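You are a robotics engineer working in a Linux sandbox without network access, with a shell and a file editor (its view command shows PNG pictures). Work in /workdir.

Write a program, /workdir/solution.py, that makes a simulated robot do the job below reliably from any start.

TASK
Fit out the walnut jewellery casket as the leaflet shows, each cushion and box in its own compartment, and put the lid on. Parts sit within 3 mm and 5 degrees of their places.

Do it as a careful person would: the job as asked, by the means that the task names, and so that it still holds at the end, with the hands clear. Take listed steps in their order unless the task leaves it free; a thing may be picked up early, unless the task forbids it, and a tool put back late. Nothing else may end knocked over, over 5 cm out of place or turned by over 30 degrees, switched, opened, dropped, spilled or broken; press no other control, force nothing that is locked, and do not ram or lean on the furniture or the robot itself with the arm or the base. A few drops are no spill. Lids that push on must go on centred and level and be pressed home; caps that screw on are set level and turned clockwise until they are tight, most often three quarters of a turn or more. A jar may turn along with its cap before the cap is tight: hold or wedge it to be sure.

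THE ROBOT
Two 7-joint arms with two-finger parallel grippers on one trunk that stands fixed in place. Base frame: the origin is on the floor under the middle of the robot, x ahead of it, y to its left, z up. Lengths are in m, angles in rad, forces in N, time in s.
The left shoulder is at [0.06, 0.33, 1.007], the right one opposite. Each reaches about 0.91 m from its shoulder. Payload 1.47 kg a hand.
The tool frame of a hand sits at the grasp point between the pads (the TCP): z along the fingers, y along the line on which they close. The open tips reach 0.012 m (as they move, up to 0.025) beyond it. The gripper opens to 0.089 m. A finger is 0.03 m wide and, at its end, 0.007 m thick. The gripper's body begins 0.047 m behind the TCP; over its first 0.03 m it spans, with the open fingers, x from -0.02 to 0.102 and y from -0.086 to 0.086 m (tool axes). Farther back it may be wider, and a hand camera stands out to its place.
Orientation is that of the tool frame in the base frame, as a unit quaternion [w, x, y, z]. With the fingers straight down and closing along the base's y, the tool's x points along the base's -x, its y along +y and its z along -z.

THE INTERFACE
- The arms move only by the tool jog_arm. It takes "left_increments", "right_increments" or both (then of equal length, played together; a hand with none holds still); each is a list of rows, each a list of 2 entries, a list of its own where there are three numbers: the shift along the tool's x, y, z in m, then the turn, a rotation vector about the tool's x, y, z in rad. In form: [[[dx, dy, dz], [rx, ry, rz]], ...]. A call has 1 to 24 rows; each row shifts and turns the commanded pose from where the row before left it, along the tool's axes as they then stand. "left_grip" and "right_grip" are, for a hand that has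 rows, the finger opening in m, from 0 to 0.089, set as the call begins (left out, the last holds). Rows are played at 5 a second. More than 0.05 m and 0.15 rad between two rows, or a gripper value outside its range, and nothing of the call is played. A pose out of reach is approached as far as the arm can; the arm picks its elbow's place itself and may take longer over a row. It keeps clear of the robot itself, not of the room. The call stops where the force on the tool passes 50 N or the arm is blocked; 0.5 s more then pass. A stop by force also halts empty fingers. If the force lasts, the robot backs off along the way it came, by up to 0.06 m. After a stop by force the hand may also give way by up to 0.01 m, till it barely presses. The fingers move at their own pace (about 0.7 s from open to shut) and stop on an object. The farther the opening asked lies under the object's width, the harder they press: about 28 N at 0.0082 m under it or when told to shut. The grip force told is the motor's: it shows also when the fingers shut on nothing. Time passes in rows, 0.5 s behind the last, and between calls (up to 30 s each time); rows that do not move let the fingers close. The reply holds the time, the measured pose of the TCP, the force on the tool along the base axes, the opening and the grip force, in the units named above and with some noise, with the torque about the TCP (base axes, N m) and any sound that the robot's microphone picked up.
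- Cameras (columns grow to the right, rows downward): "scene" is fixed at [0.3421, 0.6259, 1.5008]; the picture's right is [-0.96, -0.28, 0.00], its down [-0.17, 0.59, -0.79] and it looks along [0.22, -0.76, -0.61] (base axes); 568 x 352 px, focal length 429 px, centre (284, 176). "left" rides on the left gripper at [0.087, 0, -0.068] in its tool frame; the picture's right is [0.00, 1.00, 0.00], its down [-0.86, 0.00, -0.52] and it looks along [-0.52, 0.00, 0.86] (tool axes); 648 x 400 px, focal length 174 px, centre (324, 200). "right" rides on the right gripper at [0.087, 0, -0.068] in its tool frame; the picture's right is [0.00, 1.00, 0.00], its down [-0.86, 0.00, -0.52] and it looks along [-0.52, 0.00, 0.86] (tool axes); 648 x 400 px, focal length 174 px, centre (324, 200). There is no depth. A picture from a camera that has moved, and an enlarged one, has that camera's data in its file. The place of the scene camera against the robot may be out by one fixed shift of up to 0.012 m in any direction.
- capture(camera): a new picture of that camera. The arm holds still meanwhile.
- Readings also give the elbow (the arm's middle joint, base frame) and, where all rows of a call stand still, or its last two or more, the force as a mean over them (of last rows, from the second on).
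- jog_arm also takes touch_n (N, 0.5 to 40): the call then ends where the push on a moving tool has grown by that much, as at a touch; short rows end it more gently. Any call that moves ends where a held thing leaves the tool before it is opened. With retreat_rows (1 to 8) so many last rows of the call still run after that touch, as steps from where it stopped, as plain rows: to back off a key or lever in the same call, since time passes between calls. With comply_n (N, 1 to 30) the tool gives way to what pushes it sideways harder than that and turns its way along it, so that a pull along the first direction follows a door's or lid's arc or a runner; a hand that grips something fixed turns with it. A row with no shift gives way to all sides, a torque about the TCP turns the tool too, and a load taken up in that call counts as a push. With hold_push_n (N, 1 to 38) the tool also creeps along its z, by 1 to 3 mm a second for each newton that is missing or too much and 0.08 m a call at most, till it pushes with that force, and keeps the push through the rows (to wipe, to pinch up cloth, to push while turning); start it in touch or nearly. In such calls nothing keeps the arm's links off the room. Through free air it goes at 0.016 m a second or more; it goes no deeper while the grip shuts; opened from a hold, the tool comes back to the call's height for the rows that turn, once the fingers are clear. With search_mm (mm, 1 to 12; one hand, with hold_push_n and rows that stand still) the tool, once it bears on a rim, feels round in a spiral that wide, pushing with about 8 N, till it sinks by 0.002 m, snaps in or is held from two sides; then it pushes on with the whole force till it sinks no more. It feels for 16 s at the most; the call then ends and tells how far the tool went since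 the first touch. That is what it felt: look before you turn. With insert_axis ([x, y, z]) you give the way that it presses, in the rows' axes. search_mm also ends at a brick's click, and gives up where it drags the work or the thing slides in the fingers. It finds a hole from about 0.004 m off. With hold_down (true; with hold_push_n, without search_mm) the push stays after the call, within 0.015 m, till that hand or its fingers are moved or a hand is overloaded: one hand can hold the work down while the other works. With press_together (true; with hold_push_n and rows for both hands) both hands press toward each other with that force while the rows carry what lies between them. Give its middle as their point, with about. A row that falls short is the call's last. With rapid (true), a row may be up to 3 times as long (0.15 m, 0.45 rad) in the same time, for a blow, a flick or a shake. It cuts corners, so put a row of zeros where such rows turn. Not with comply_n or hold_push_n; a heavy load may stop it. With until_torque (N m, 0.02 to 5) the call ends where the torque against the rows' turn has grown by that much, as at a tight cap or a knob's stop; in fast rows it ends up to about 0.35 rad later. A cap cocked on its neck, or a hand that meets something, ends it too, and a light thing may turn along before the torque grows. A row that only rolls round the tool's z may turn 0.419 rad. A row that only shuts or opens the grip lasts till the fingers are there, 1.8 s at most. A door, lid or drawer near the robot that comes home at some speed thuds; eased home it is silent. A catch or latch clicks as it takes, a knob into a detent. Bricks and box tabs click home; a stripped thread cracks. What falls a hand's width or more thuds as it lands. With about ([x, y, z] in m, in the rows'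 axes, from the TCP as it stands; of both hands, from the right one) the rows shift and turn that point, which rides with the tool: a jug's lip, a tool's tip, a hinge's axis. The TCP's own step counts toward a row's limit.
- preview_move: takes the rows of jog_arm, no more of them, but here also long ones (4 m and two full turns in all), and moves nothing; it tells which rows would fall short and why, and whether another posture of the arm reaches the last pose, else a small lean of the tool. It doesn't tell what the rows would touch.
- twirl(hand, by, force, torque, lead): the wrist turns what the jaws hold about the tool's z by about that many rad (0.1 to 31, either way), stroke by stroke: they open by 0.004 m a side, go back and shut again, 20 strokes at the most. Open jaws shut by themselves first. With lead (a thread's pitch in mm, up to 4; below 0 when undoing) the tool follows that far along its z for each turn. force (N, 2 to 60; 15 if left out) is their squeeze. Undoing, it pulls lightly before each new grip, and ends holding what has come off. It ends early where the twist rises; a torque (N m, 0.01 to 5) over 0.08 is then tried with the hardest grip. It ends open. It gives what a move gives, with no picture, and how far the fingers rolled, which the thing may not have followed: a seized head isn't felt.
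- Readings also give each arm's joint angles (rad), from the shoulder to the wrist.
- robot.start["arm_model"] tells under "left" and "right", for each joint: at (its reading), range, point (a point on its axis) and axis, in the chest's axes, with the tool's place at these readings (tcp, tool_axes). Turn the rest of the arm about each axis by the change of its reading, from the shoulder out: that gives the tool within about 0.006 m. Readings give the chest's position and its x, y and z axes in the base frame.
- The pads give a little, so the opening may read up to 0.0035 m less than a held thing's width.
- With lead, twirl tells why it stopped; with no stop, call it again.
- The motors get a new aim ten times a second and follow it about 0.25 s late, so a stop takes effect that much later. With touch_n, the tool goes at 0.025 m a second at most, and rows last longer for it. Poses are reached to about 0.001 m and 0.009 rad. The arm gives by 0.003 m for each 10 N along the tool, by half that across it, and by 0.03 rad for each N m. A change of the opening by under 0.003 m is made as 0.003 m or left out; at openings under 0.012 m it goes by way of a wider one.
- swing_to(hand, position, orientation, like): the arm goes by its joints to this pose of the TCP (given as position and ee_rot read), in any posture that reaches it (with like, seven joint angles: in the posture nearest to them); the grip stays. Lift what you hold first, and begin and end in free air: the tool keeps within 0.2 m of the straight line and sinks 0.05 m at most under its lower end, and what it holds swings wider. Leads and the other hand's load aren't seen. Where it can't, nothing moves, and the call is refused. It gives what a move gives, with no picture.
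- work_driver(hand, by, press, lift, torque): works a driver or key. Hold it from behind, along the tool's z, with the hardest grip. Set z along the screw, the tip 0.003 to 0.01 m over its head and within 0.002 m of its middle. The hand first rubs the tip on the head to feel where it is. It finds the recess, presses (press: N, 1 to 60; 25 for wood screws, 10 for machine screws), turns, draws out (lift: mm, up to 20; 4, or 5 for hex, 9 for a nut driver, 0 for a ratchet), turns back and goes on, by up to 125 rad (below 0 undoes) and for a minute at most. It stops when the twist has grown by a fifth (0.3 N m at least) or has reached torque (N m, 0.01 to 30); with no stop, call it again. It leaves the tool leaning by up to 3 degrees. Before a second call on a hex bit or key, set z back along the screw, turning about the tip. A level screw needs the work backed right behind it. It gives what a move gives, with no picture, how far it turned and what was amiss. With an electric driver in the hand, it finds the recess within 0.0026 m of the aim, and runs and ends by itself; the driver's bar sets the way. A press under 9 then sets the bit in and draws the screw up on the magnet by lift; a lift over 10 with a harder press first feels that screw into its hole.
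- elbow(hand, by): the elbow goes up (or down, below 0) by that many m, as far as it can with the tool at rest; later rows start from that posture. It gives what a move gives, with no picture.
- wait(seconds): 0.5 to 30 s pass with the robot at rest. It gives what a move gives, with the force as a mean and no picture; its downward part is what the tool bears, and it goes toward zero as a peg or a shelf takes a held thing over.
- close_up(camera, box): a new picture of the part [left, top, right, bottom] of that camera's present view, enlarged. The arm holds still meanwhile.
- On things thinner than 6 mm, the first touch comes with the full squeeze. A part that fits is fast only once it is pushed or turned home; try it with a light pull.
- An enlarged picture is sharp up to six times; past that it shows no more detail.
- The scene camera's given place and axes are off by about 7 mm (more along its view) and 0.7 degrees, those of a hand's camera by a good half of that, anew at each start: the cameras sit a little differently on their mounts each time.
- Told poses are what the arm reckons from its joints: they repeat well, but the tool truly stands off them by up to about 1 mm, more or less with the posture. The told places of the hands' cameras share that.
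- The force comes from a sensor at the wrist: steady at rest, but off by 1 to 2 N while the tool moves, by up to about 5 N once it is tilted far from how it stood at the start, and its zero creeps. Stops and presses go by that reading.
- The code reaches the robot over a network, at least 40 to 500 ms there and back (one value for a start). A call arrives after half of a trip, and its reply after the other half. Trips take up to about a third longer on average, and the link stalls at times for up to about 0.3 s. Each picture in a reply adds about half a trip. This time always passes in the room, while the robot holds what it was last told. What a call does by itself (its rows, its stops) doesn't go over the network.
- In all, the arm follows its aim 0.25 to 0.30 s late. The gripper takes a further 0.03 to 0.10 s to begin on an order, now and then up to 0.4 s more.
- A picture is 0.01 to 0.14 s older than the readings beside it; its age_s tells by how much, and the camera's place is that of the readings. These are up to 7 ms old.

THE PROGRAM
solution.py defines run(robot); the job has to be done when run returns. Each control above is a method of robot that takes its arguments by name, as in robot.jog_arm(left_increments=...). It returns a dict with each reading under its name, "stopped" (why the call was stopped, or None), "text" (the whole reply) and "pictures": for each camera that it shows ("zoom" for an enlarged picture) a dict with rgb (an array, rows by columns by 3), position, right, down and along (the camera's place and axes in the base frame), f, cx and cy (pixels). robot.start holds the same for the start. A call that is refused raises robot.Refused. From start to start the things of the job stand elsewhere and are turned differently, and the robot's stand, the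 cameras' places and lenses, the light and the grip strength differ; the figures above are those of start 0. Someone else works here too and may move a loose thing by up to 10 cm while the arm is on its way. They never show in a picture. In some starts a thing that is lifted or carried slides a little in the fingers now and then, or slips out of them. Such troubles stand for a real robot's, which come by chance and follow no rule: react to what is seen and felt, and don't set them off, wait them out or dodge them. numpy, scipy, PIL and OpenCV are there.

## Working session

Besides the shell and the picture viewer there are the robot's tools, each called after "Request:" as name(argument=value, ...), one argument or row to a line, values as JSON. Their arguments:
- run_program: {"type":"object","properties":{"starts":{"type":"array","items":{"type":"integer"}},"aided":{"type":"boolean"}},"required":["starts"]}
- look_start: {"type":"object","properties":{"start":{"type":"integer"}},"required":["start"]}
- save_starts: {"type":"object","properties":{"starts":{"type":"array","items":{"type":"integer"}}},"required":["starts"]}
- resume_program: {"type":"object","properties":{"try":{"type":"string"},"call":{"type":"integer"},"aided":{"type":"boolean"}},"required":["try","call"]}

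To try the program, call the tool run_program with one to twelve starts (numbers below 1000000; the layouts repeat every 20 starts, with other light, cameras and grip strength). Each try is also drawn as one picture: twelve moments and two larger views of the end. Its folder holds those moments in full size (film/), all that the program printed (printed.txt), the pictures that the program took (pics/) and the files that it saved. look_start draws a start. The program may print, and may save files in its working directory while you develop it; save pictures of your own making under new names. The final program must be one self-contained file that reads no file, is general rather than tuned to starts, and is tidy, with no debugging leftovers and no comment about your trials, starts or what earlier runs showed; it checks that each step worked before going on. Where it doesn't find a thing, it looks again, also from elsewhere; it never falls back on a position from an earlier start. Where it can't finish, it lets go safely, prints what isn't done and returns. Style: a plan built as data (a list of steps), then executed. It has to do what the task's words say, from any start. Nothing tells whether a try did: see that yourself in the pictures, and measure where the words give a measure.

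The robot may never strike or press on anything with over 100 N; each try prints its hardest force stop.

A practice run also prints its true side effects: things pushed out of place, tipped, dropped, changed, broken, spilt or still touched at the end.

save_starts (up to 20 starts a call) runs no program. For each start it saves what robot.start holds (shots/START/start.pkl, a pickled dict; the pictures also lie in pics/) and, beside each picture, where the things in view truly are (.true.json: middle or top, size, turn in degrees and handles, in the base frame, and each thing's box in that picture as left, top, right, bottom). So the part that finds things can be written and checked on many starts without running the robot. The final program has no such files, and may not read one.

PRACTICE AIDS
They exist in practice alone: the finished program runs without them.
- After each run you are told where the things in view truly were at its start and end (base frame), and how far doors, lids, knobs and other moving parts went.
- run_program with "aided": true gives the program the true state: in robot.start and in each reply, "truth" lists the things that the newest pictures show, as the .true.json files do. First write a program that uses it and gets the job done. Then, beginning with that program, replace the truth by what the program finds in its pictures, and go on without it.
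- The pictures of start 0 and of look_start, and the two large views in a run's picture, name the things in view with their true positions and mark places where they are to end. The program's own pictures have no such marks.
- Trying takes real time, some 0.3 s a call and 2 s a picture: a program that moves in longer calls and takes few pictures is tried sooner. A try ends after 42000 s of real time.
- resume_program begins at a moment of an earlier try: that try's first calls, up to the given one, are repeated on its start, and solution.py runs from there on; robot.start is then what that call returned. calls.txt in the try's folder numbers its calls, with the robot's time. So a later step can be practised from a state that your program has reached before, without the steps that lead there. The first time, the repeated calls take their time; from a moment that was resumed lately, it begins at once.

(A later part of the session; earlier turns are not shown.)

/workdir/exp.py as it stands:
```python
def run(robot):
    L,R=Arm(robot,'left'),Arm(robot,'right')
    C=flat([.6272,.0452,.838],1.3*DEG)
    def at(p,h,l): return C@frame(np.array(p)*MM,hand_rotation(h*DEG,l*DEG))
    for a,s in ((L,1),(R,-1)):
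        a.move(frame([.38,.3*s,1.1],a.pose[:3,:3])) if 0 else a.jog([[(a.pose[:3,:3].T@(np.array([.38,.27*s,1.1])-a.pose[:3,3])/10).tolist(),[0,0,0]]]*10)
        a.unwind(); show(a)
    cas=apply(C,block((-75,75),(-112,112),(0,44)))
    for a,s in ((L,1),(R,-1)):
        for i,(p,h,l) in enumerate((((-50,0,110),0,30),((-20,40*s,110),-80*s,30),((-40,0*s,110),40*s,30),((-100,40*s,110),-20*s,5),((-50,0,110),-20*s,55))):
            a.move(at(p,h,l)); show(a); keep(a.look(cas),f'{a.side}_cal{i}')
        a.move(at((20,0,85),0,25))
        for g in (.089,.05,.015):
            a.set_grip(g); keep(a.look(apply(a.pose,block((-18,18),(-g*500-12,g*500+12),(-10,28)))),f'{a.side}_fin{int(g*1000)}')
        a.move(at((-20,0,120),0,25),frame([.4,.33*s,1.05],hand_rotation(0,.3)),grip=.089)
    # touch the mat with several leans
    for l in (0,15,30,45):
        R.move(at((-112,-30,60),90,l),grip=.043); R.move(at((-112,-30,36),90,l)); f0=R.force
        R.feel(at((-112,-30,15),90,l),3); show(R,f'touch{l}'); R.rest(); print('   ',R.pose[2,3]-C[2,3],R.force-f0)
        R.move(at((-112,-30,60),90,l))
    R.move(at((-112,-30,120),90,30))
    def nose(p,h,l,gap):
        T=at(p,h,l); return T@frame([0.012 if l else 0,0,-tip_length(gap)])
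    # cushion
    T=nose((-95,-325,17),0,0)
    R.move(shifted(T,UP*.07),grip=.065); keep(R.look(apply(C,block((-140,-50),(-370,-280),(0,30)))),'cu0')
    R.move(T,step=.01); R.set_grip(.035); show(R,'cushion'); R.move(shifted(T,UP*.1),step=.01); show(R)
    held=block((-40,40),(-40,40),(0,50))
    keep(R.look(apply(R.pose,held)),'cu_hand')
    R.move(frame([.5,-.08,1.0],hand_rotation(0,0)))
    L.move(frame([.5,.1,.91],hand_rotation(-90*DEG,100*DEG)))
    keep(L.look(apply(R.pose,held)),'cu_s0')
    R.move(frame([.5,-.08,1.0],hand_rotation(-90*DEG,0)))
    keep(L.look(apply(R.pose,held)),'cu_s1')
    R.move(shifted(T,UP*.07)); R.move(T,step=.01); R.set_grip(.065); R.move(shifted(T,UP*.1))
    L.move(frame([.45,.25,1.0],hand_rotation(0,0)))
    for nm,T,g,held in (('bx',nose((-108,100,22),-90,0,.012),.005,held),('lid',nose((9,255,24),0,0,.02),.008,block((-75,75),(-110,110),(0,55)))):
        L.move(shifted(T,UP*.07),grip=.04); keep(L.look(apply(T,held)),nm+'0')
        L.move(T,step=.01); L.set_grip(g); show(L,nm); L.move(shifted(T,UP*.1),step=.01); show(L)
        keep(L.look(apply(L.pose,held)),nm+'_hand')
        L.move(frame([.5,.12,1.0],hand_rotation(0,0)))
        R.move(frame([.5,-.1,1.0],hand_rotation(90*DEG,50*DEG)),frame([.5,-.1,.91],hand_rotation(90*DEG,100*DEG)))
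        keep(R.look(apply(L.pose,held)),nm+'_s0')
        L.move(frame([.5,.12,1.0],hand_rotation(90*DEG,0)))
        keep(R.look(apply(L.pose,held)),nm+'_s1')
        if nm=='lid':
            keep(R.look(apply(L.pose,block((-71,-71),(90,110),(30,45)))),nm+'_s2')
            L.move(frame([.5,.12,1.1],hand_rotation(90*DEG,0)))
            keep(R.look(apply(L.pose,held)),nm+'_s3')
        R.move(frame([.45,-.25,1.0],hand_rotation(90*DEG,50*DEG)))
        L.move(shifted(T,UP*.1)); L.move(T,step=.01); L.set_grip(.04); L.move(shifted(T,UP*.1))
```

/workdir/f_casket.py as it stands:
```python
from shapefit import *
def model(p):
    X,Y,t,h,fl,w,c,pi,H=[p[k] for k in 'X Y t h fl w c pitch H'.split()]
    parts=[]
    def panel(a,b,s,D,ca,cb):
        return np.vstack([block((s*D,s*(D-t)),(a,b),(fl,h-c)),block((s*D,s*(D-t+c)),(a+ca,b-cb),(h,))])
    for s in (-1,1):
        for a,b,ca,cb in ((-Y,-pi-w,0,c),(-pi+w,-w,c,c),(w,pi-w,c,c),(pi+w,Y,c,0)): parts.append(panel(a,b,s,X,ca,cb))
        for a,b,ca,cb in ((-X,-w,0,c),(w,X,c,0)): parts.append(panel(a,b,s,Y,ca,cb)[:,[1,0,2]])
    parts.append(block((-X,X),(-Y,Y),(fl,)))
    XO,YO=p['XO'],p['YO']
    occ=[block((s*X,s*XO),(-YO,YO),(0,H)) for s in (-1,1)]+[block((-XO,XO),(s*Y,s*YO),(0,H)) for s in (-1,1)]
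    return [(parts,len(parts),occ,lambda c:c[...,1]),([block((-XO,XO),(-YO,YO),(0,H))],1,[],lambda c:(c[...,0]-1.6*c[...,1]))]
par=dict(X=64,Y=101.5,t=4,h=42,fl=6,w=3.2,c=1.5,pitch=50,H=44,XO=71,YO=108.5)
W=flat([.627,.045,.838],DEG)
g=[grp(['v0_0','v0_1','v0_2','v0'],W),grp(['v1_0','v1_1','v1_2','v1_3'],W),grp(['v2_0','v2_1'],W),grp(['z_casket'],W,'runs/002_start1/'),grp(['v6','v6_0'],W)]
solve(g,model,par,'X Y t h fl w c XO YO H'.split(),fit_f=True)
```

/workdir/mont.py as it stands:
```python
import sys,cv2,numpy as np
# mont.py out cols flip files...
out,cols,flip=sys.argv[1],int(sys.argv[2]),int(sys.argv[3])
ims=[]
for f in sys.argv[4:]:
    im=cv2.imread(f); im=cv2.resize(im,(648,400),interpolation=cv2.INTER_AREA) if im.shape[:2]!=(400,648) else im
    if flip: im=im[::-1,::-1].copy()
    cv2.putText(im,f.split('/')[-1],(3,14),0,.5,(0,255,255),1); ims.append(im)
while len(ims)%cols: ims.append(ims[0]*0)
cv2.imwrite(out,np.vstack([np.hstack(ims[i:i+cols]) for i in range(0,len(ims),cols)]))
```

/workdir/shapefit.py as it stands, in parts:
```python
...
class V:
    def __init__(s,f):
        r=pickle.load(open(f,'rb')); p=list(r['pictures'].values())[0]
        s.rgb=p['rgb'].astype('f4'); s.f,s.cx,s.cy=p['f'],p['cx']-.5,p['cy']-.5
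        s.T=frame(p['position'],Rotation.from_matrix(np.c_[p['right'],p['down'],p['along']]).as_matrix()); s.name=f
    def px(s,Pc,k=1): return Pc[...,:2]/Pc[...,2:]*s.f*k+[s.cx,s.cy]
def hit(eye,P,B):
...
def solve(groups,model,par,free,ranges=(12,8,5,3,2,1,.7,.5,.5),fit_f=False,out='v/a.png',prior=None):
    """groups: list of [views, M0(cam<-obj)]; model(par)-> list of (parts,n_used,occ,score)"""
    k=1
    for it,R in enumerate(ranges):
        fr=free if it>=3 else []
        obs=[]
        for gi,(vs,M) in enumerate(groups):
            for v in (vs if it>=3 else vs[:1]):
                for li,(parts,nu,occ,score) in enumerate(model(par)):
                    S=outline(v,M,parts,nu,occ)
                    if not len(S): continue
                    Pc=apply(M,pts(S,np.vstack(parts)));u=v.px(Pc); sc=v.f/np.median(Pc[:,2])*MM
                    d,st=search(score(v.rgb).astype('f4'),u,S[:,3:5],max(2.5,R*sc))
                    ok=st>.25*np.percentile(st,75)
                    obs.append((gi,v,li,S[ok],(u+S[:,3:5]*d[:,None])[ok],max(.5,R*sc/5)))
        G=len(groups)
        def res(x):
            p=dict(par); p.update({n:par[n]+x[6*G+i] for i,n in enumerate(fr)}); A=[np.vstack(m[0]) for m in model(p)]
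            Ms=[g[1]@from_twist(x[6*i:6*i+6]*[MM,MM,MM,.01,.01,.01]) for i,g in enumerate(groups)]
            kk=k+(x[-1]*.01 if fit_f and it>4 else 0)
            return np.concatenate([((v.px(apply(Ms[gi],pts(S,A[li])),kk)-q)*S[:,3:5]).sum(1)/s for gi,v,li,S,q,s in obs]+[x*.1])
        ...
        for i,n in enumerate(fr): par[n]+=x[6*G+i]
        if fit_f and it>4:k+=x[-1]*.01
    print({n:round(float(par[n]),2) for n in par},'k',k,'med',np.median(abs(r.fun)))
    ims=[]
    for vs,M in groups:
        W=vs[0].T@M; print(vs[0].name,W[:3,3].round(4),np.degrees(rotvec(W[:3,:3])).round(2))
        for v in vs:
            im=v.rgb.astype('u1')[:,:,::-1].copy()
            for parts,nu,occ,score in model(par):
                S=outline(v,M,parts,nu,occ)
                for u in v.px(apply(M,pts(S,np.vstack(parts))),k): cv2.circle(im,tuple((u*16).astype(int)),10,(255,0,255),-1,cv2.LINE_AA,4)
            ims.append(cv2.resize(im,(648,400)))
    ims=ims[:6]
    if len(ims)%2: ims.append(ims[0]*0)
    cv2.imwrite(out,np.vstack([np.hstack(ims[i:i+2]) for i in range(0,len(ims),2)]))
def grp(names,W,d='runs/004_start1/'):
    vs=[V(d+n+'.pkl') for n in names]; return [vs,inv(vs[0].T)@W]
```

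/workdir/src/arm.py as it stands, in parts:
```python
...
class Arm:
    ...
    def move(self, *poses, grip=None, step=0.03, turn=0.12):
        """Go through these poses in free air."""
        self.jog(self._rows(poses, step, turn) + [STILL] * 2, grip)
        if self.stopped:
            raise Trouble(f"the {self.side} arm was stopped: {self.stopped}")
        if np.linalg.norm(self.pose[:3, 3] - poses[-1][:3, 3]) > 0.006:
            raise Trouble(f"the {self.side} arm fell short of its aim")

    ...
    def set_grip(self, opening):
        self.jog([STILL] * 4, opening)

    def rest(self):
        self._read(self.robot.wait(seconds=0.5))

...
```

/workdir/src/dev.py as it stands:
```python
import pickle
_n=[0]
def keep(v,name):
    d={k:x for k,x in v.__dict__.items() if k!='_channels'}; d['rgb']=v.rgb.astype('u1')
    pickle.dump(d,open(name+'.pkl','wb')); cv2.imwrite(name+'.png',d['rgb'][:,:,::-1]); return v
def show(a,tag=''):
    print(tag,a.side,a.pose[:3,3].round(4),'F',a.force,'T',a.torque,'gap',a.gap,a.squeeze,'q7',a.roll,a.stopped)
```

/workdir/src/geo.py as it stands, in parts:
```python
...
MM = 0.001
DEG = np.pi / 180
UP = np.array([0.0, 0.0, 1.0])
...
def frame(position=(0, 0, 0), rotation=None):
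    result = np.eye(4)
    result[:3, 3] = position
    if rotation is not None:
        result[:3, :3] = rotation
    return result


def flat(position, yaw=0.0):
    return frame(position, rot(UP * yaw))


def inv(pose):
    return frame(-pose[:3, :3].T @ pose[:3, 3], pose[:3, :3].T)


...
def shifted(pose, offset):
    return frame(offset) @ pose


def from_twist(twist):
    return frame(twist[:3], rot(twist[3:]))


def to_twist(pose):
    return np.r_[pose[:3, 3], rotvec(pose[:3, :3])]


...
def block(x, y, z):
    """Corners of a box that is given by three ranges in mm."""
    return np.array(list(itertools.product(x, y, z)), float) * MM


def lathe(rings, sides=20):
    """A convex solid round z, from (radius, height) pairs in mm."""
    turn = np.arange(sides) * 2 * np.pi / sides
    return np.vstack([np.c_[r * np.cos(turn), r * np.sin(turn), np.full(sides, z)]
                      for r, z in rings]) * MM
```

Request:
run_program(
  starts=[1],
)

```text
start 1: the program crashed; ended at 117 s after 61 calls; force stops 0; side effects: none; picture: runs/005_start1/film.png
truly, at the start (base frame, m): long divider middle [0.699, -0.208, 0.853], turned -89.0 degrees; short divider middle [0.646, -0.174, 0.853], turned -89.0 degrees; short divider middle [0.591, -0.176, 0.853], turned -89.0 degrees; short divider middle [0.536, -0.177, 0.853], turned -89.0 degrees; ring cushion middle [0.538, -0.282, 0.853], turned -89.0 degrees; ring cushion middle [0.656, -0.365, 0.853], turned -43.0 degrees; ring cushion middle [0.628, -0.28, 0.853], turned -89.0 degrees; ring cushion middle [0.571, -0.398, 0.85], turned 11.0 degrees; enamel earring box middle [0.514, 0.362, 0.854], turned -156.0 degrees; enamel earring box middle [0.507, 0.258, 0.854], turned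 56.0 degrees; enamel earring box middle [0.517, 0.143, 0.854], turned 1.0 degrees; glazed casket lid middle [0.632, 0.3, 0.856], turned -89.0 degrees; walnut jewellery casket middle [0.627, 0.045, 0.86], turned -89.0 degrees; casket work board middle [0.603, 0.015, 0.837], turned -89.0 degrees
truly, at the end (base frame, m): long divider middle [0.699, -0.208, 0.853], turned -89.0 degrees; short divider middle [0.646, -0.174, 0.853], turned -89.0 degrees; short divider middle [0.591, -0.176, 0.853], turned -89.0 degrees; short divider middle [0.536, -0.177, 0.853], turned -89.0 degrees; ring cushion middle [0.538, -0.282, 0.853], turned -89.0 degrees; ring cushion middle [0.656, -0.365, 0.853], turned -43.0 degrees; ring cushion middle [0.628, -0.28, 0.853], turned -89.0 degrees; ring cushion middle [0.571, -0.398, 0.85], turned 11.0 degrees; enamel earring box middle [0.514, 0.362, 0.854], turned -156.0 degrees; enamel earring box middle [0.507, 0.258, 0.854], turned 56.0 degrees; enamel earring box middle [0.517, 0.143, 0.854], turned 1.0 degrees; glazed casket lid middle [0.632, 0.3, 0.856], turned -89.0 degrees; casket work board middle [0.603, 0.015, 0.837], turned -89.0 degrees; walnut jewellery casket middle [0.627, 0.045, 0.86], turned -89.0 degrees; casket leaflet middle [0.84, 0.019, 0.959], turned -88.0 degrees; wide middle drawer middle [0.611, 0.21, 0.723], slid to 0.0 (shut 0.0, open 0.24)
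truly, parts that move: wide middle drawer slides from 0 (shut) to 240 (open) mm: 0 at the start, 0 to 0 on the way, 0 at the end; roller drawer slides from 0 (shut) to 240 (open) mm: 0 at the start, 0 to 0 on the way, 0 at the end
e
 left [0.6068 0.0852 0.9479] F [-0.1 -0.2  0. ] T [0.02 0.   0.01] gap 0.0887 0.0 q7 -1.18 None
 left [0.5862 0.044  0.948 ] F [ 0.2 -0.3 -0.1] T [0.06 0.01 0.01] gap 0.0887 0.1 q7 1.737 None
 left [0.5261 0.0828 0.9478] F [ 0.  -0.2  0. ] T [ 0.04 -0.02  0.  ] gap 0.0887 0.0 q7 0.236 None
 left [0.5771 0.0436 0.9482] F [ 0.  -0.1  0.1] T [0.01 0.02 0.01] gap 0.0887 0.0 q7 2.241 None
 right [0.5765 0.0448 0.9476] F [ 0.6  0.4 -1. ] T [-0.04  0.   -0.01] gap 0.0887 0.0 q7 1.075 None
 right [0.6087 0.0046 0.949 ] F [ 0.3  0.5 -0.5] T [-0.03  0.03  0.01] gap 0.0887 0.1 q7 -1.101 None
 right [0.5866 0.0438 0.9475] F [ 0.2 -0.5 -1.6] T [ 0.01 -0.06  0.04] gap 0.0887 0.0 q7 1.637 None
 right [0.5288 0.0034 0.9485] F [ 0.2 -0.1 -0.4] T [0.03 0.02 0.  ] gap 0.0887 0.1 q7 0.297 None
 right [0.5766 0.0444 0.9482] F [ 2.1  0.9 -2.6] T [ 0.07 -0.14  0.01] gap 0.0887 0.0 q7 2.149 None
touch0 right [0.516  0.0127 0.8622] F [-0.3  0.   0.7] T [ 0.01 -0.02  0.  ] gap 0.0425 0.3 q7 -1.072 stopped in row 16 (right hand): the force on the tool changed by as much as was asked; the commanded pose now lies on the row's line, as far along as the tool got
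    0.02429999999999999 [-0.2  0.6  0. ]
touch15 right [0.5157 0.0123 0.8653] F [-0.1  0.   0.3] T [ 0.05 -0.01  0.  ] gap 0.0425 0.1 q7 -1.332 stopped in row 14 (right hand): the force on the tool changed by as much as was asked; the commanded pose now lies on the row's line, as far along as the tool got
    0.02729999999999999 [-0.1 -0.2  0.2]
touch30 right [0.5154 0.0129 0.8664] F [0.2 0.5 0.5] T [-0.05  0.03  0.02] gap 0.0425 0.0 q7 -1.693 stopped in row 11 (right hand): the force on the tool changed by as much as was asked; the commanded pose now lies on the row's line, as far along as the tool got
    0.02839999999999998 [0.1 0.4 0.5]
touch45 right [0.5159 0.0124 0.8714] F [ 0.6  0.5 -0.7] T [0.05 0.06 0.08] gap 0.0425 0.1 q7 -2.046 stopped in row 5 (right hand): the force on the tool changed by as much as was asked; the commanded pose now lies on the row's line, as far along as the tool got
    0.033399999999999985 [0.2 0.2 0. ]
Traceback (most recent call last):
  File "solution.py", line 303, in run
    T=nose((-95,-325,17),0,0)
TypeError: run.<locals>.nose() missing 1 required positional argument: 'gap'
```

```bash
cd /workdir
python3 - <<'E'
s=open('exp.py').read()
a=s.index("    cas=apply"); b=s.index("    R.move(at((-112,-30,120),90,30))")
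s=s[:a]+s[b:]
s=s.replace("T=nose((-95,-325,17),0,0)","T=nose((-95,-325,17),0,0,.043)")
open('exp.py','w').write(s)
E
cat src/geo.py src/view.py src/arm.py src/dev.py exp.py > solution.py
```

```text
(no output)
```

Request:
run_program(
  starts=[1],
  aided=true,
)

```text
start 1: the program crashed; ended at 23 s after 8 calls; force stops 0; side effects: casket roll0 is still touched; picture: runs/006_start1/film.png
truly, at the start (base frame, m): long divider middle [0.699, -0.208, 0.853], turned -89.0 degrees; short divider middle [0.646, -0.174, 0.853], turned -89.0 degrees; short divider middle [0.591, -0.176, 0.853], turned -89.0 degrees; short divider middle [0.536, -0.177, 0.853], turned -89.0 degrees; ring cushion middle [0.538, -0.282, 0.853], turned -89.0 degrees; ring cushion middle [0.656, -0.365, 0.853], turned -43.0 degrees; ring cushion middle [0.628, -0.28, 0.853], turned -89.0 degrees; ring cushion middle [0.571, -0.398, 0.85], turned 11.0 degrees; enamel earring box middle [0.514, 0.362, 0.854], turned -156.0 degrees; enamel earring box middle [0.507, 0.258, 0.854], turned 56.0 degrees; enamel earring box middle [0.517, 0.143, 0.854], turned 1.0 degrees; glazed casket lid middle [0.632, 0.3, 0.856], turned -89.0 degrees; walnut jewellery casket middle [0.627, 0.045, 0.86], turned -89.0 degrees; casket work board middle [0.603, 0.015, 0.837], turned -89.0 degrees
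truly, at the end (base frame, m): long divider middle [0.699, -0.208, 0.853], turned -89.0 degrees; short divider middle [0.646, -0.174, 0.853], turned -89.0 degrees; short divider middle [0.591, -0.176, 0.853], turned -89.0 degrees; short divider middle [0.536, -0.177, 0.853], turned -89.0 degrees; ring cushion middle [0.535, -0.325, 0.853], turned -90.0 degrees; ring cushion middle [0.656, -0.365, 0.853], turned -43.0 degrees; ring cushion middle [0.628, -0.28, 0.853], turned -89.0 degrees; ring cushion middle [0.571, -0.398, 0.85], turned 11.0 degrees; enamel earring box middle [0.514, 0.362, 0.854], turned -156.0 degrees; enamel earring box middle [0.507, 0.258, 0.854], turned 56.0 degrees; enamel earring box middle [0.517, 0.143, 0.854], turned 1.0 degrees; glazed casket lid middle [0.632, 0.3, 0.856], turned -89.0 degrees; roller drawer middle [0.624, -0.292, 0.705], slid to 0.0 (shut 0.0, open 0.24); curling wand switch middle [0.815, -0.361, 0.871], turned to -0.0 degrees (shut 0.0, open 50.0); casket work board middle [0.603, 0.015, 0.837], turned -89.0 degrees; curling wand middle [0.823, -0.46, 0.845], turned -89.0 degrees
truly, parts that move: wide middle drawer slides from 0 (shut) to 240 (open) mm: 0 at the start, 0 to 0 on the way, 0 at the end; roller drawer slides from 0 (shut) to 240 (open) mm: 0 at the start, 0 to 0 on the way, 0 at the end; curling wand switch turns from 0 (shut) to 50 (open) degrees: -0 at the start, -0 to -0 on the way, -0 at the end
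 left [0.3806 0.2706 1.0995] F [ 0.1 -0.1  0. ] T [ 0.02  0.01 -0.01] gap 0.0887 0.0 q7 -0.246 None
 right [ 0.3805 -0.2705  1.1001] F [-0.2 -0.4 -0.6] T [ 0.05 -0.02  0.  ] gap 0.0887 0.1 q7 -0.291 None
Traceback (most recent call last):
  File "solution.py", line 292, in run
    R.move(T,step=.01); R.set_grip(.035); show(R,'cushion'); R.move(shifted(T,UP*.1),step=.01); show(R)
    ~~~~~~^^^^^^^^^^^^
  File "solution.py", line 233, in move
    raise Trouble(f"the {self.side} arm fell short of its aim")
<run_path>.Trouble: the right arm fell short of its aim
```

View /workdir/runs/006_start1/cu0.png

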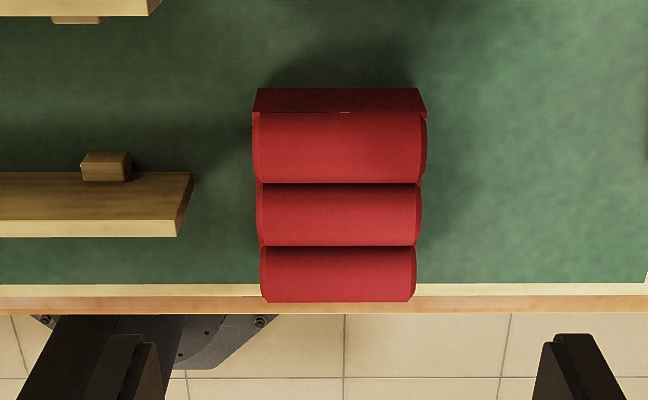

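```bash
cd /workdir
python3 - <<'E'
s=open('exp.py').read()
s=s.replace("    # cushion","""    def fix(a,T,name):
        a.move(shifted(T,UP*.025),step=.01); a.rest()
        t=[x for x in robot.capture(camera=a.side)['truth'] if name in x['name']]
        t=min(t,key=lambda x:np.linalg.norm(np.array(x['centre'])-T[:3,3])); print(t)
        T=T.copy(); T[:2,3]=t['centre'][:2]; a.move(shifted(T,UP*.025),step=.01); return T
    # cushion""")
s=s.replace("    R.move(T,step=.01); R.set_grip(.035)","    T=fix(R,T,'cushion'); R.move(T,step=.01); R.set_grip(.035)")
s=s.replace("        L.move(T,step=.01); L.set_grip(g)","        T=fix(L,T,'box' if nm=='bx' else 'lid'); L.move(T,step=.01); L.set_grip(g)")
open('exp.py','w').write(s)
E
cat src/geo.py src/view.py src/arm.py src/dev.py exp.py > solution.py
```

```text
(no output)
```

Request:
run_program(
  starts=[1],
  aided=true,
)

```text
start 1: the program crashed; ended at 42 s after 17 calls; force stops 0; side effects: casket roll0 is still touched; picture: runs/007_start1/film.png
truly, at the start (base frame, m): long divider middle [0.699, -0.208, 0.853], turned -89.0 degrees; short divider middle [0.646, -0.174, 0.853], turned -89.0 degrees; short divider middle [0.591, -0.176, 0.853], turned -89.0 degrees; short divider middle [0.536, -0.177, 0.853], turned -89.0 degrees; ring cushion middle [0.538, -0.282, 0.853], turned -89.0 degrees; ring cushion middle [0.656, -0.365, 0.853], turned -43.0 degrees; ring cushion middle [0.628, -0.28, 0.853], turned -89.0 degrees; ring cushion middle [0.571, -0.398, 0.85], turned 11.0 degrees; enamel earring box middle [0.514, 0.362, 0.854], turned -156.0 degrees; enamel earring box middle [0.507, 0.258, 0.854], turned 56.0 degrees; enamel earring box middle [0.517, 0.143,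 0.854], turned 1.0 degrees; glazed casket lid middle [0.632, 0.3, 0.856], turned -89.0 degrees; walnut jewellery casket middle [0.627, 0.045, 0.86], turned -89.0 degrees; casket work board middle [0.603, 0.015, 0.837], turned -89.0 degrees
truly, at the end (base frame, m): long divider middle [0.699, -0.208, 0.853], turned -89.0 degrees; short divider middle [0.646, -0.174, 0.853], turned -89.0 degrees; short divider middle [0.591, -0.176, 0.853], turned -89.0 degrees; short divider middle [0.536, -0.177, 0.853], turned -89.0 degrees; ring cushion middle [0.5, -0.08, 0.974], turned -92.0 degrees; ring cushion middle [0.656, -0.365, 0.853], turned -43.0 degrees; ring cushion middle [0.628, -0.28, 0.853], turned -89.0 degrees; ring cushion middle [0.571, -0.398, 0.85], turned 11.0 degrees; enamel earring box middle [0.515, 0.361, 0.854], turned -155.0 degrees; enamel earring box middle [0.507, 0.258, 0.854], turned 56.0 degrees; enamel earring box middle [0.517, 0.143, 0.854], turned 1.0 degrees; glazed casket lid middle [0.632, 0.3, 0.856], turned -89.0 degrees; walnut jewellery casket middle [0.627, 0.045, 0.86], turned -89.0 degrees; casket work board middle [0.603, 0.015, 0.837], turned -89.0 degrees; wide middle drawer middle [0.611, 0.21, 0.723], slid to 0.0 (shut 0.0, open 0.24); casket leaflet middle [0.84, 0.019, 0.959], turned -88.0 degrees
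truly, parts that move: wide middle drawer slides from 0 (shut) to 240 (open) mm: 0 at the start, 0 to 0 on the way, 0 at the end; roller drawer slides from 0 (shut) to 240 (open) mm: 0 at the start, 0 to 0 on the way, 0 at the end; curling wand switch turns from 0 (shut) to 50 (open) degrees: -0 at the start, -0 to -0 on the way, -0 at the end
 left [0.3805 0.2708 1.0995] F [ 0.2 -0.2  0.1] T [ 0.03  0.02 -0.01] gap 0.0887 0.0 q7 -0.244 None
 right [ 0.3809 -0.2701  1.0999] F [-0.3 -0.4 -0.3] T [ 0.07 -0.04  0.  ] gap 0.0887 0.1 q7 -0.293 None
{'name': 'ring cushion', 'centre': [0.554, -0.329, 0.853], 'size': [0.043, 0.056, 0.03], 'yaw': -91.0, 'tilt': 0, 'foot_top_z': [0.838, 0.868]}
cushion right [ 0.5542 -0.3291  0.8785] F [-0.1  0.2  0.5] T [-0.01  0.    0.  ] gap 0.0439 22.0 q7 -0.15 None
 right [ 0.5533 -0.329   0.9788] F [ 0.2 -0.3 -0.5] T [0.05 0.04 0.  ] gap 0.0439 27.5 q7 -0.063 None
Traceback (most recent call last):
  File "solution.py", line 301, in run
    L.move(frame([.5,.1,.91],hand_rotation(-90*DEG,100*DEG)))
    ~~~~~~^^^^^^^^^^^^^^^^^^^^^^^^^^^^^^^^^^^^^^^^^^^^^^^^^^^
  File "solution.py", line 231, in move
    raise Trouble(f"the {self.side} arm was stopped: {self.stopped}")
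<run_path>.Trouble: the left arm was stopped: stopped in row 24 (left hand): the arm was blocked (hand on something outside); the commanded pose is now the measured one
```

```bash
cd /workdir && sed -i 's/\[.5,-.08,1.0\]/[.5,-.08,1.1]/g; s/,\.91\]/,1.01]/g; s/\[.5,.12,1.1\]/[.5,.12,1.17]/; s/\[.5,.12,1.0\]/[.5,.12,1.1]/g' exp.py && cat src/geo.py src/view.py src/arm.py src/dev.py exp.py > solution.py
```

```text
(no output)
```

Request:
run_program(
  starts=[1],
  aided=true,
)

```text
start 1: the program ran to its end; ended at 156 s after 72 calls; force stops 0; side effects: none; picture: runs/008_start1/film.png
truly, at the start (base frame, m): long divider middle [0.699, -0.208, 0.853], turned -89.0 degrees; short divider middle [0.646, -0.174, 0.853], turned -89.0 degrees; short divider middle [0.591, -0.176, 0.853], turned -89.0 degrees; short divider middle [0.536, -0.177, 0.853], turned -89.0 degrees; ring cushion middle [0.538, -0.282, 0.853], turned -89.0 degrees; ring cushion middle [0.656, -0.365, 0.853], turned -43.0 degrees; ring cushion middle [0.628, -0.28, 0.853], turned -89.0 degrees; ring cushion middle [0.571, -0.398, 0.85], turned 11.0 degrees; enamel earring box middle [0.514, 0.362, 0.854], turned -156.0 degrees; enamel earring box middle [0.507, 0.258, 0.854], turned 56.0 degrees; enamel earring box middle [0.517, 0.143, 0.854], turned 1.0 degrees; glazed casket lid middle [0.632, 0.3, 0.856], turned -89.0 degrees; walnut jewellery casket middle [0.627, 0.045, 0.86], turned -89.0 degrees; casket work board middle [0.603, 0.015, 0.837], turned -89.0 degrees
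truly, at the end (base frame, m): long divider middle [0.699, -0.208, 0.853], turned -89.0 degrees; short divider middle [0.646, -0.174, 0.853], turned -89.0 degrees; short divider middle [0.591, -0.176, 0.853], turned -89.0 degrees; short divider middle [0.534, -0.176, 0.854], turned -89.0 degrees; ring cushion middle [0.537, -0.282, 0.853], turned -89.0 degrees; ring cushion middle [0.656, -0.365, 0.853], turned -43.0 degrees; ring cushion middle [0.628, -0.28, 0.853], turned -89.0 degrees; ring cushion middle [0.571, -0.398, 0.85], turned 11.0 degrees; enamel earring box middle [0.514, 0.362, 0.854], turned -156.0 degrees; enamel earring box middle [0.507, 0.258, 0.854], turned 56.0 degrees; enamel earring box middle [0.518, 0.143, 0.854], turned 1.0 degrees; glazed casket lid middle [0.633, 0.3, 0.856], turned -89.0 degrees; hair dryer middle [0.858, 0.401, 0.862], turned -89.0 degrees; walnut jewellery casket middle [0.627, 0.045, 0.86], turned -89.0 degrees; casket work board middle [0.603, 0.015, 0.837], turned -89.0 degrees; hot roller middle [0.88, 0.491, 0.856], turned 91.0 degrees
truly, parts that move: wide middle drawer slides from 0 (shut) to 240 (open) mm: 0 at the start, 0 to 0 on the way, 0 at the end; roller drawer slides from 0 (shut) to 240 (open) mm: 0 at the start, 0 to 0 on the way, 0 at the end; curling wand switch turns from 0 (shut) to 50 (open) degrees: -0 at the start, -0 to -0 on the way, -0 at the end
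 left [0.3806 0.2706 1.0995] F [ 0.1 -0.1  0. ] T [ 0.02  0.01 -0.01] gap 0.0887 0.0 q7 -0.246 None
 right [ 0.3805 -0.2705  1.1001] F [-0.2 -0.4 -0.6] T [ 0.05 -0.02  0.  ] gap 0.0887 0.1 q7 -0.291 None
{'name': 'ring cushion', 'centre': [0.538, -0.282, 0.853], 'size': [0.043, 0.056, 0.03], 'yaw': -89.0, 'tilt': 0, 'foot_top_z': [0.838, 0.868]}
cushion right [ 0.5396 -0.282   0.8831] F [-0.6 -0.9  8.3] T [ 0.19 -0.13 -0.02] gap 0.0428 22.0 q7 -0.014 None
 right [ 0.5374 -0.281   0.9746] F [ 0.3 -0.1 -0.4] T [0.02 0.04 0.  ] gap 0.0428 21.9 q7 0.065 None
{'name': 'enamel earring box', 'centre': [0.517, 0.143, 0.854], 'size': [0.043, 0.056, 0.03], 'yaw': 1.0, 'tilt': 0, 'foot_top_z': [0.838, 0.869]}
bx left [0.5173 0.1423 0.8848] F [-0.2 -0.1  0.2] T [0.03 0.   0.  ] gap 0.0128 21.5 q7 -1.091 None
 left [0.5168 0.1431 0.985 ] F [ 0.  -0.1 -0.5] T [0.01 0.   0.  ] gap 0.0128 22.1 q7 -1.138 None
{'name': 'glazed casket lid', 'centre': [0.632, 0.3, 0.856], 'size': [0.217, 0.142, 0.036], 'yaw': -89.0, 'tilt': 0, 'foot_top_z': [0.838, 0.874]}
lid left [0.6314 0.3005 0.8868] F [-0.2 -0.2  0.2] T [0.02 0.06 0.02] gap 0.022 27.7 q7 0.106 None
 left [0.633  0.2998 0.9861] F [ 0.2 -0.3 -1.9] T [0.04 0.03 0.  ] gap 0.022 28.3 q7 0.099 None
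```

```bash
cd /workdir/runs/008_start1 && python3 ../../mont.py ../../v/a.png 3 0 cu_hand.png cu_s0.png cu_s1.png bx_hand.png bx_s0.png lid_hand.png lid_s0.png lid_s2.png lid_s3.png ../005_start1/right_fin{89,50,15}.png
```

```text
(no output)
```

View /workdir/v/a.png

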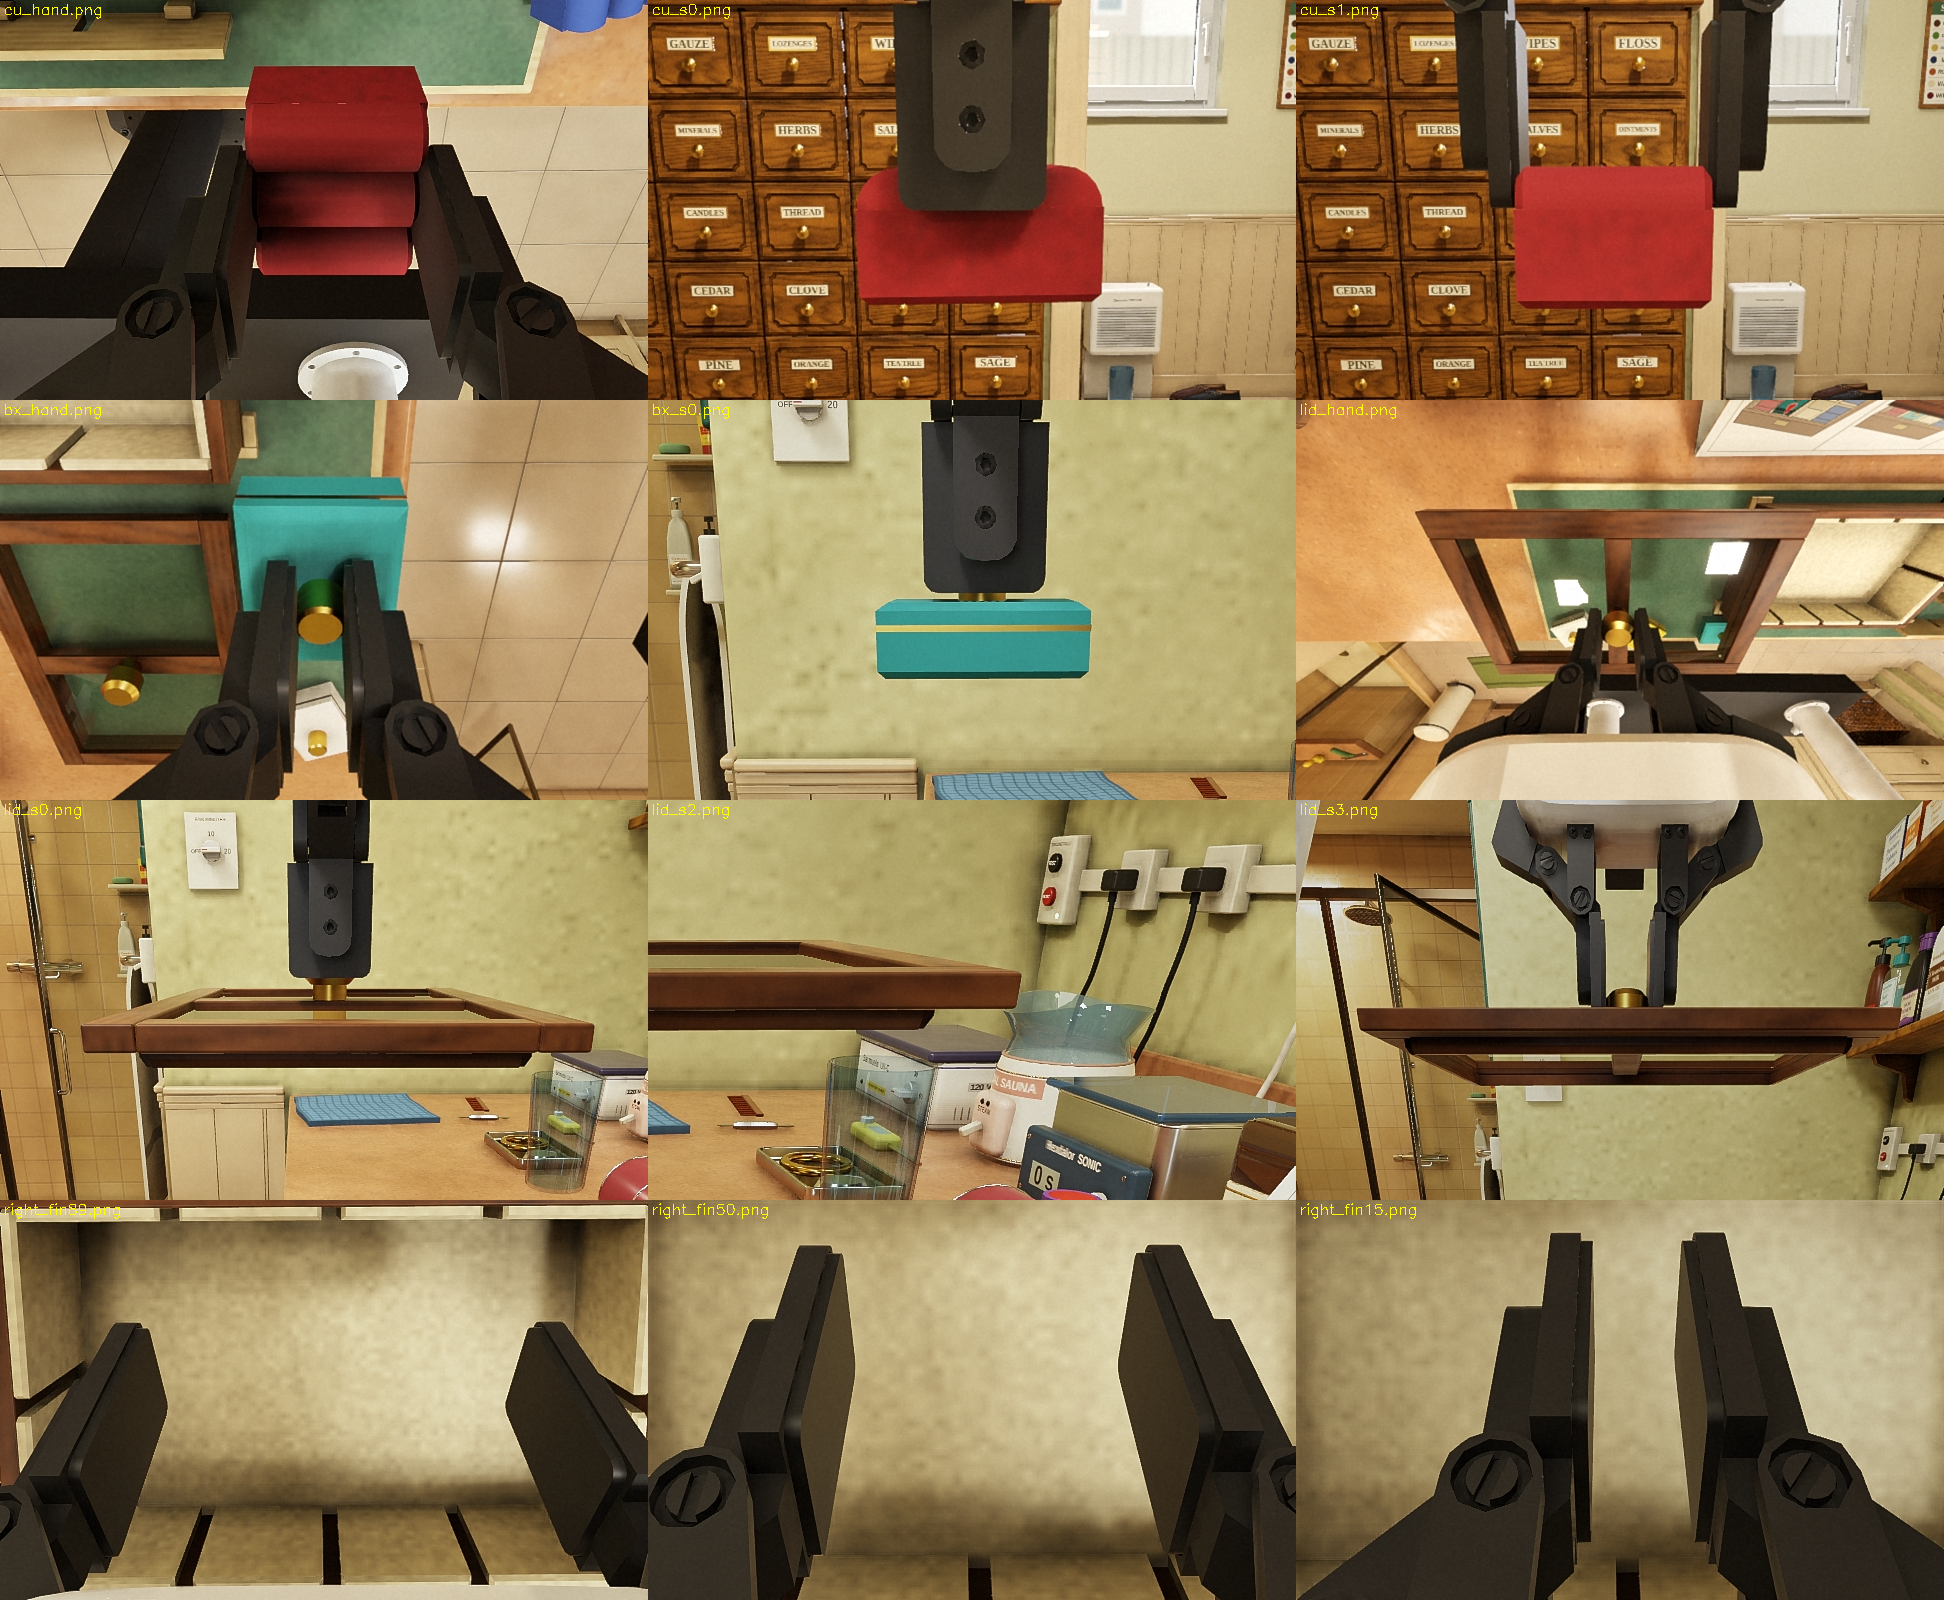

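```bash
cd /workdir && python3 - <<'E'
s=open('shapefit.py').read()
s=s.replace("""r=pickle.load(open(f,'rb')); p=""","""r=pickle.load(open(f,'rb'))
        if 'told' in r:
            s.rgb=r['rgb'].astype('f4'); s.f=r['focal']; s.cx,s.cy=r['centre']; s.T=r['told']; s.name=f; s.gap=r['gap']; s.tool=r['tool']; return
        p=""")
s=s.replace("enumerate(model(par)):","enumerate(mv(par,v)):").replace("in model(par):","in mv(par,v):")
s=s.replace("; A=[np.vstack(m[0]) for m in model(p)]","; A={id(v):[np.vstack(m[0]) for m in mv(p,v)] for g in groups for v in g[0]}").replace("A[li]","A[id(v)][li]")
s=s.replace("    k=1\n    for it","    k=1; mv=(lambda p,v:model(p)) if model.__code__.co_argcount==1 else model\n    for it")
open('shapefit.py','w').write(s)
E
cat > f_fin.py <<'E'
from shapefit import *
tipl=lambda gap:(np.sqrt(0.055 ** 2 - (gap / 2 - 0.009) ** 2) - 0.0299)*1000
def rr(X,y,z0,z1,r,both=False):
    a=np.linspace(0,np.pi/2,6); P=[(s*(X-r+r*np.cos(t)),yy,z1-r+r*np.sin(t)) for s in(-1,1) for yy in y for t in a]
    P+=[(s*(X-r+r*np.cos(t)),yy,z0+r-r*np.sin(t)) for s in(-1,1) for yy in y for t in a] if both else [(s*X,yy,z0) for s in(-1,1) for yy in y]
    return np.array(P)*MM
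def model(p,v):
    g=v.gap*500+p['g']; t=tipl(v.gap); A=[];B=[]
    for s in(-1,1):
        A+=[rr(p['px'],(s*g,s*(g+p['y1'])),t-p['pl'],t+p['pz'],p['pr'],True),rr(p['x'],(s*(g+p['y1']),s*(g+p['y2'])),t-42,t+1.3,p['r']),rr(p['bx'],(s*(g+p['y2']),s*(g+p['y3'])),t-45,t-p['bz'],p['br'])]
        B+=[block((-17,17),(s*(g+1),s*(g+22)),(t-75,t-40))]
    return [(A+B,6,[],lambda c:-c[...,1])]
par=dict(g=0,px=15,pl=38,pz=0,pr=4,x=16,y1=2,y2=7.5,r=5,bx=8,y3=13,bz=8,br=6)
g=[]
for side in('right','left'):
    vs=[V(f'runs/005_start1/{side}_fin{k}.pkl') for k in(50,89,15)]
    M=inv(vs[0].T)@vs[0].tool
    g.append([vs,M@frame([.002,.004,.004] if side=='right' else [0,0,.004])])
solve(g,model,par,[k for k in par if k!='pl'],ranges=(6,4,3,2,1.5,1,.7,.5,.4,.4,.4))
for vs,M in g: print((to_twist(inv(inv(vs[0].tool)@vs[0].T)@inv(M))*[1e3,1e3,1e3,57.3,57.3,57.3]).round(2))
# casket-only hand-eye
import f_casket_m as fc
for side in('right','left'):
    W=flat([.627,.045,.838],DEG)
    g=[grp([f'{side}_cal{i}'],W,'runs/005_start1/') for i in range(5)]
    import io,contextlib
    with contextlib.redirect_stdout(io.StringIO()): solve(g,lambda p:fc.model(p)[:1],fc.par,[],out='v/c.png')
    def res(x):
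        return np.concatenate([to_twist(inv(flat(x[6:9],x[9]))@vs[0].T@from_twist(x[:6])@M)*[1e3,1e3,1e3,573,573,573] for vs,M in g])
    r=least_squares(res,np.r_[np.zeros(6),.627,.045,.838,0]); print(side,(r.x[:6]*[1e3,1e3,1e3,57.3,57.3,57.3]).round(2),r.x[6:].round(4)); print(r.fun.reshape(-1,6).round(2))
E
sed '/^W=flat/,$d; s/h=42/h=44/; s/w=3.2/w=3.1/' f_casket.py > f_casket_m.py; python3 f_fin.py
```

```text
{'g': 0.11, 'px': 14.72, 'pl': 38.0, 'pz': -0.83, 'pr': 2.66, 'x': 16.06, 'y1': 2.07, 'y2': 6.92, 'r': 5.15, 'bx': 7.76, 'y3': 13.95, 'bz': 8.37, 'br': 4.04} k 1 med 0.5070836404473642
runs/005_start1/right_fin50.pkl [0.6507 0.0417 0.9192] [-175.47   -1.79  -38.49]
runs/005_start1/left_fin50.pkl [0.6453 0.0462 0.9212] [-175.21   -1.59  -37.9 ]
[-3.43  3.38 -3.15 -0.01  0.09  0.08]
[ 0.02  0.11 -3.64  0.74  0.37 -0.01]
right [-3.71  3.71 -2.57 -0.2   0.1   0.03] [0.6273 0.0449 0.8377 0.0236]
[[ 0.17  0.07 -0.2  -0.11 -1.35  0.18]
 [ 0.11  0.15 -0.06  1.01  0.57  0.12]
 [ 0.11 -0.04 -0.11 -2.2  -0.44  0.18]
 [-0.21  0.06  0.25  0.79 -1.22 -0.23]
 [-0.19 -0.24  0.11 -1.38  5.29 -0.25]]
left [ 0.06 -0.62 -4.12  0.31  0.22 -0.  ] [0.6273 0.0453 0.8395 0.0234]
[[-0.06  0.12 -0.4   0.18  0.51 -0.01]
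 [-0.14  0.09  0.11 -0.3   0.05 -0.67]
 [-0.12 -0.12  0.36  0.25  0.6   0.33]
 [ 0.15 -0.05 -0.08  0.04  1.27 -0.02]
 [ 0.17 -0.05  0.01 -1.07 -1.49  0.36]]
```

```bash
cd /workdir && cp v/a.png v/fin.png && cat > f_parts2.py <<'E'
from shapefit import *
D='runs/008_start1/'
HE={'right':from_twist(np.array([-3.6,3.6,-2.8,-.2,.1,.03])/[1e3,1e3,1e3,57.3,57.3,57.3]),'left':from_twist(np.array([.06,-.5,-3.9,.31,.22,0])/[1e3,1e3,1e3,57.3,57.3,57.3])}
def G(n,side,W,d=D):
    v=V(d+n+'.pkl'); return [[v],inv(v.T@HE[side])@W]
def px(n,side,uv,y):
    v=V(D+n+'.pkl');T=v.T@HE[side]; r=np.c_[(np.array(uv,float)-[v.cx,v.cy])/v.f,np.ones(len(uv))]@T[:3,:3].T
    P=T[:3,3]+r*((np.array(y)-T[1,3])/r[:,1])[:,None]; print(n,((P-[.5,0,1.1])*1000)[:,[0,2]].round(1).tolist())
px('cu_s0','left',[(208,208),(456,207),(210,297),(215,304),(450,302)],-.08+.0215)
px('cu_s1','left',[(219,208),(417,208),(220,301),(226,307),(228,167),(410,167)],[-.052]*4+[-.061]*2)
px('bx_s0','right',[(228,210),(443,210),(228,271),(236,278),(245,199),(427,199),(228,225),(228,231),(311,196),(358,196)],[.0985]*4+[.103]*2+[.0985]*2+[.12]*2)
px('lid_s0','right',[(81,225),(594,224),(83,252),(592,250),(135,225),(540,225),(140,255),(532,255),(147,267),(524,266),(314,195),(346,195),(314,217),(314,185)],[.0115]*6+[.0235]*2+[.026]*2+[.12]*4)
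def cush(p):
    parts=[np.vstack([block((-28,28),(-21.5,21.5),(1.5,p['hb'])),block((-26.5,26.5),(-20,20),(0,))])]
    for x in (-p['pi'],0,p['pi']):
        L=lathe([(p['r']-p['c'],-p['l']),(p['r'],-p['l']+p['c']),(p['r'],p['l']-p['c']),(p['r']-p['c'],p['l'])],32)
        parts.append(L[:,[0,2,1]]+np.array([x,0,p['zc']])*MM)
    return [(parts,4,[],lambda c:300*(c[...,0]+c[...,2]-2*c[...,1])/(c.sum(-1)+30))]
par=dict(hb=20.5,pi=18.67,r=9.33,c=2,l=21.3,zc=20.5)
solve([G('cu_s0','left',flat([.501,-.08,1.055])),G('cu_s1','left',flat([.5,-.08,1.055],np.pi/2)),G('cu0','right',flat([.538,-.282,.838],.02)),G('v4_2','right',flat([.538,-.282,.838],.02),'runs/004_start1/')],cush,par,list(par),ranges=(4,3,2,1.5,1,.7,.5,.5),out='v/b.png')
E
python3 f_parts2.py;  python3 -c "
import cv2,numpy as np
a=cv2.imread('v/fin.png');b=cv2.imread('v/b.png')
cv2.imwrite('v/a.png',np.vstack([a[:400],b[400:800]]))"
```

```text
cu_s0 [[25.1, -22.8], [-30.0, -22.7], [25.5, -42.1], [24.4, -43.7], [-29.5, -43.4]]
cu_s1 [[20.6, -22.5], [-22.3, -22.6], [21.1, -42.2], [19.8, -43.5], [19.1, -14.3], [-21.3, -14.4]]
bx_s0 [[-26.3, -29.3], [28.7, -29.2], [-26.8, -44.3], [-24.7, -46.1], [-22.2, -26.8], [24.9, -26.7], [-26.4, -33.0], [-26.5, -34.4], [-5.1, -26.4], [7.7, -26.4]]
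lid_s0 [[-68.0, -35.0], [72.6, -35.0], [-68.4, -42.2], [73.1, -41.9], [-53.3, -35.0], [57.8, -35.2], [-55.6, -44.5], [60.2, -44.7], [-54.4, -48.4], [58.9, -48.3], [-4.1, -32.3], [9.3, -32.3], [-4.1, -41.1], [-4.1, -28.4]]
{'hb': 22.0, 'pi': 18.73, 'r': 9.41, 'c': 2.11, 'l': 21.73, 'zc': 20.25} k 1 med 0.3645459036902967
runs/008_start1/cu_s0.pkl [ 0.4992 -0.0867  1.0528] [-0.15  0.48  2.09]
runs/008_start1/cu_s1.pkl [ 0.4999 -0.081   1.0529] [ 0.41 -0.46 88.98]
runs/008_start1/cu0.pkl [ 0.539  -0.2853  0.8312] [ 0.27 -0.56  1.32]
runs/004_start1/v4_2.pkl [ 0.5402 -0.2875  0.8344] [0.34 1.15 1.47]
```

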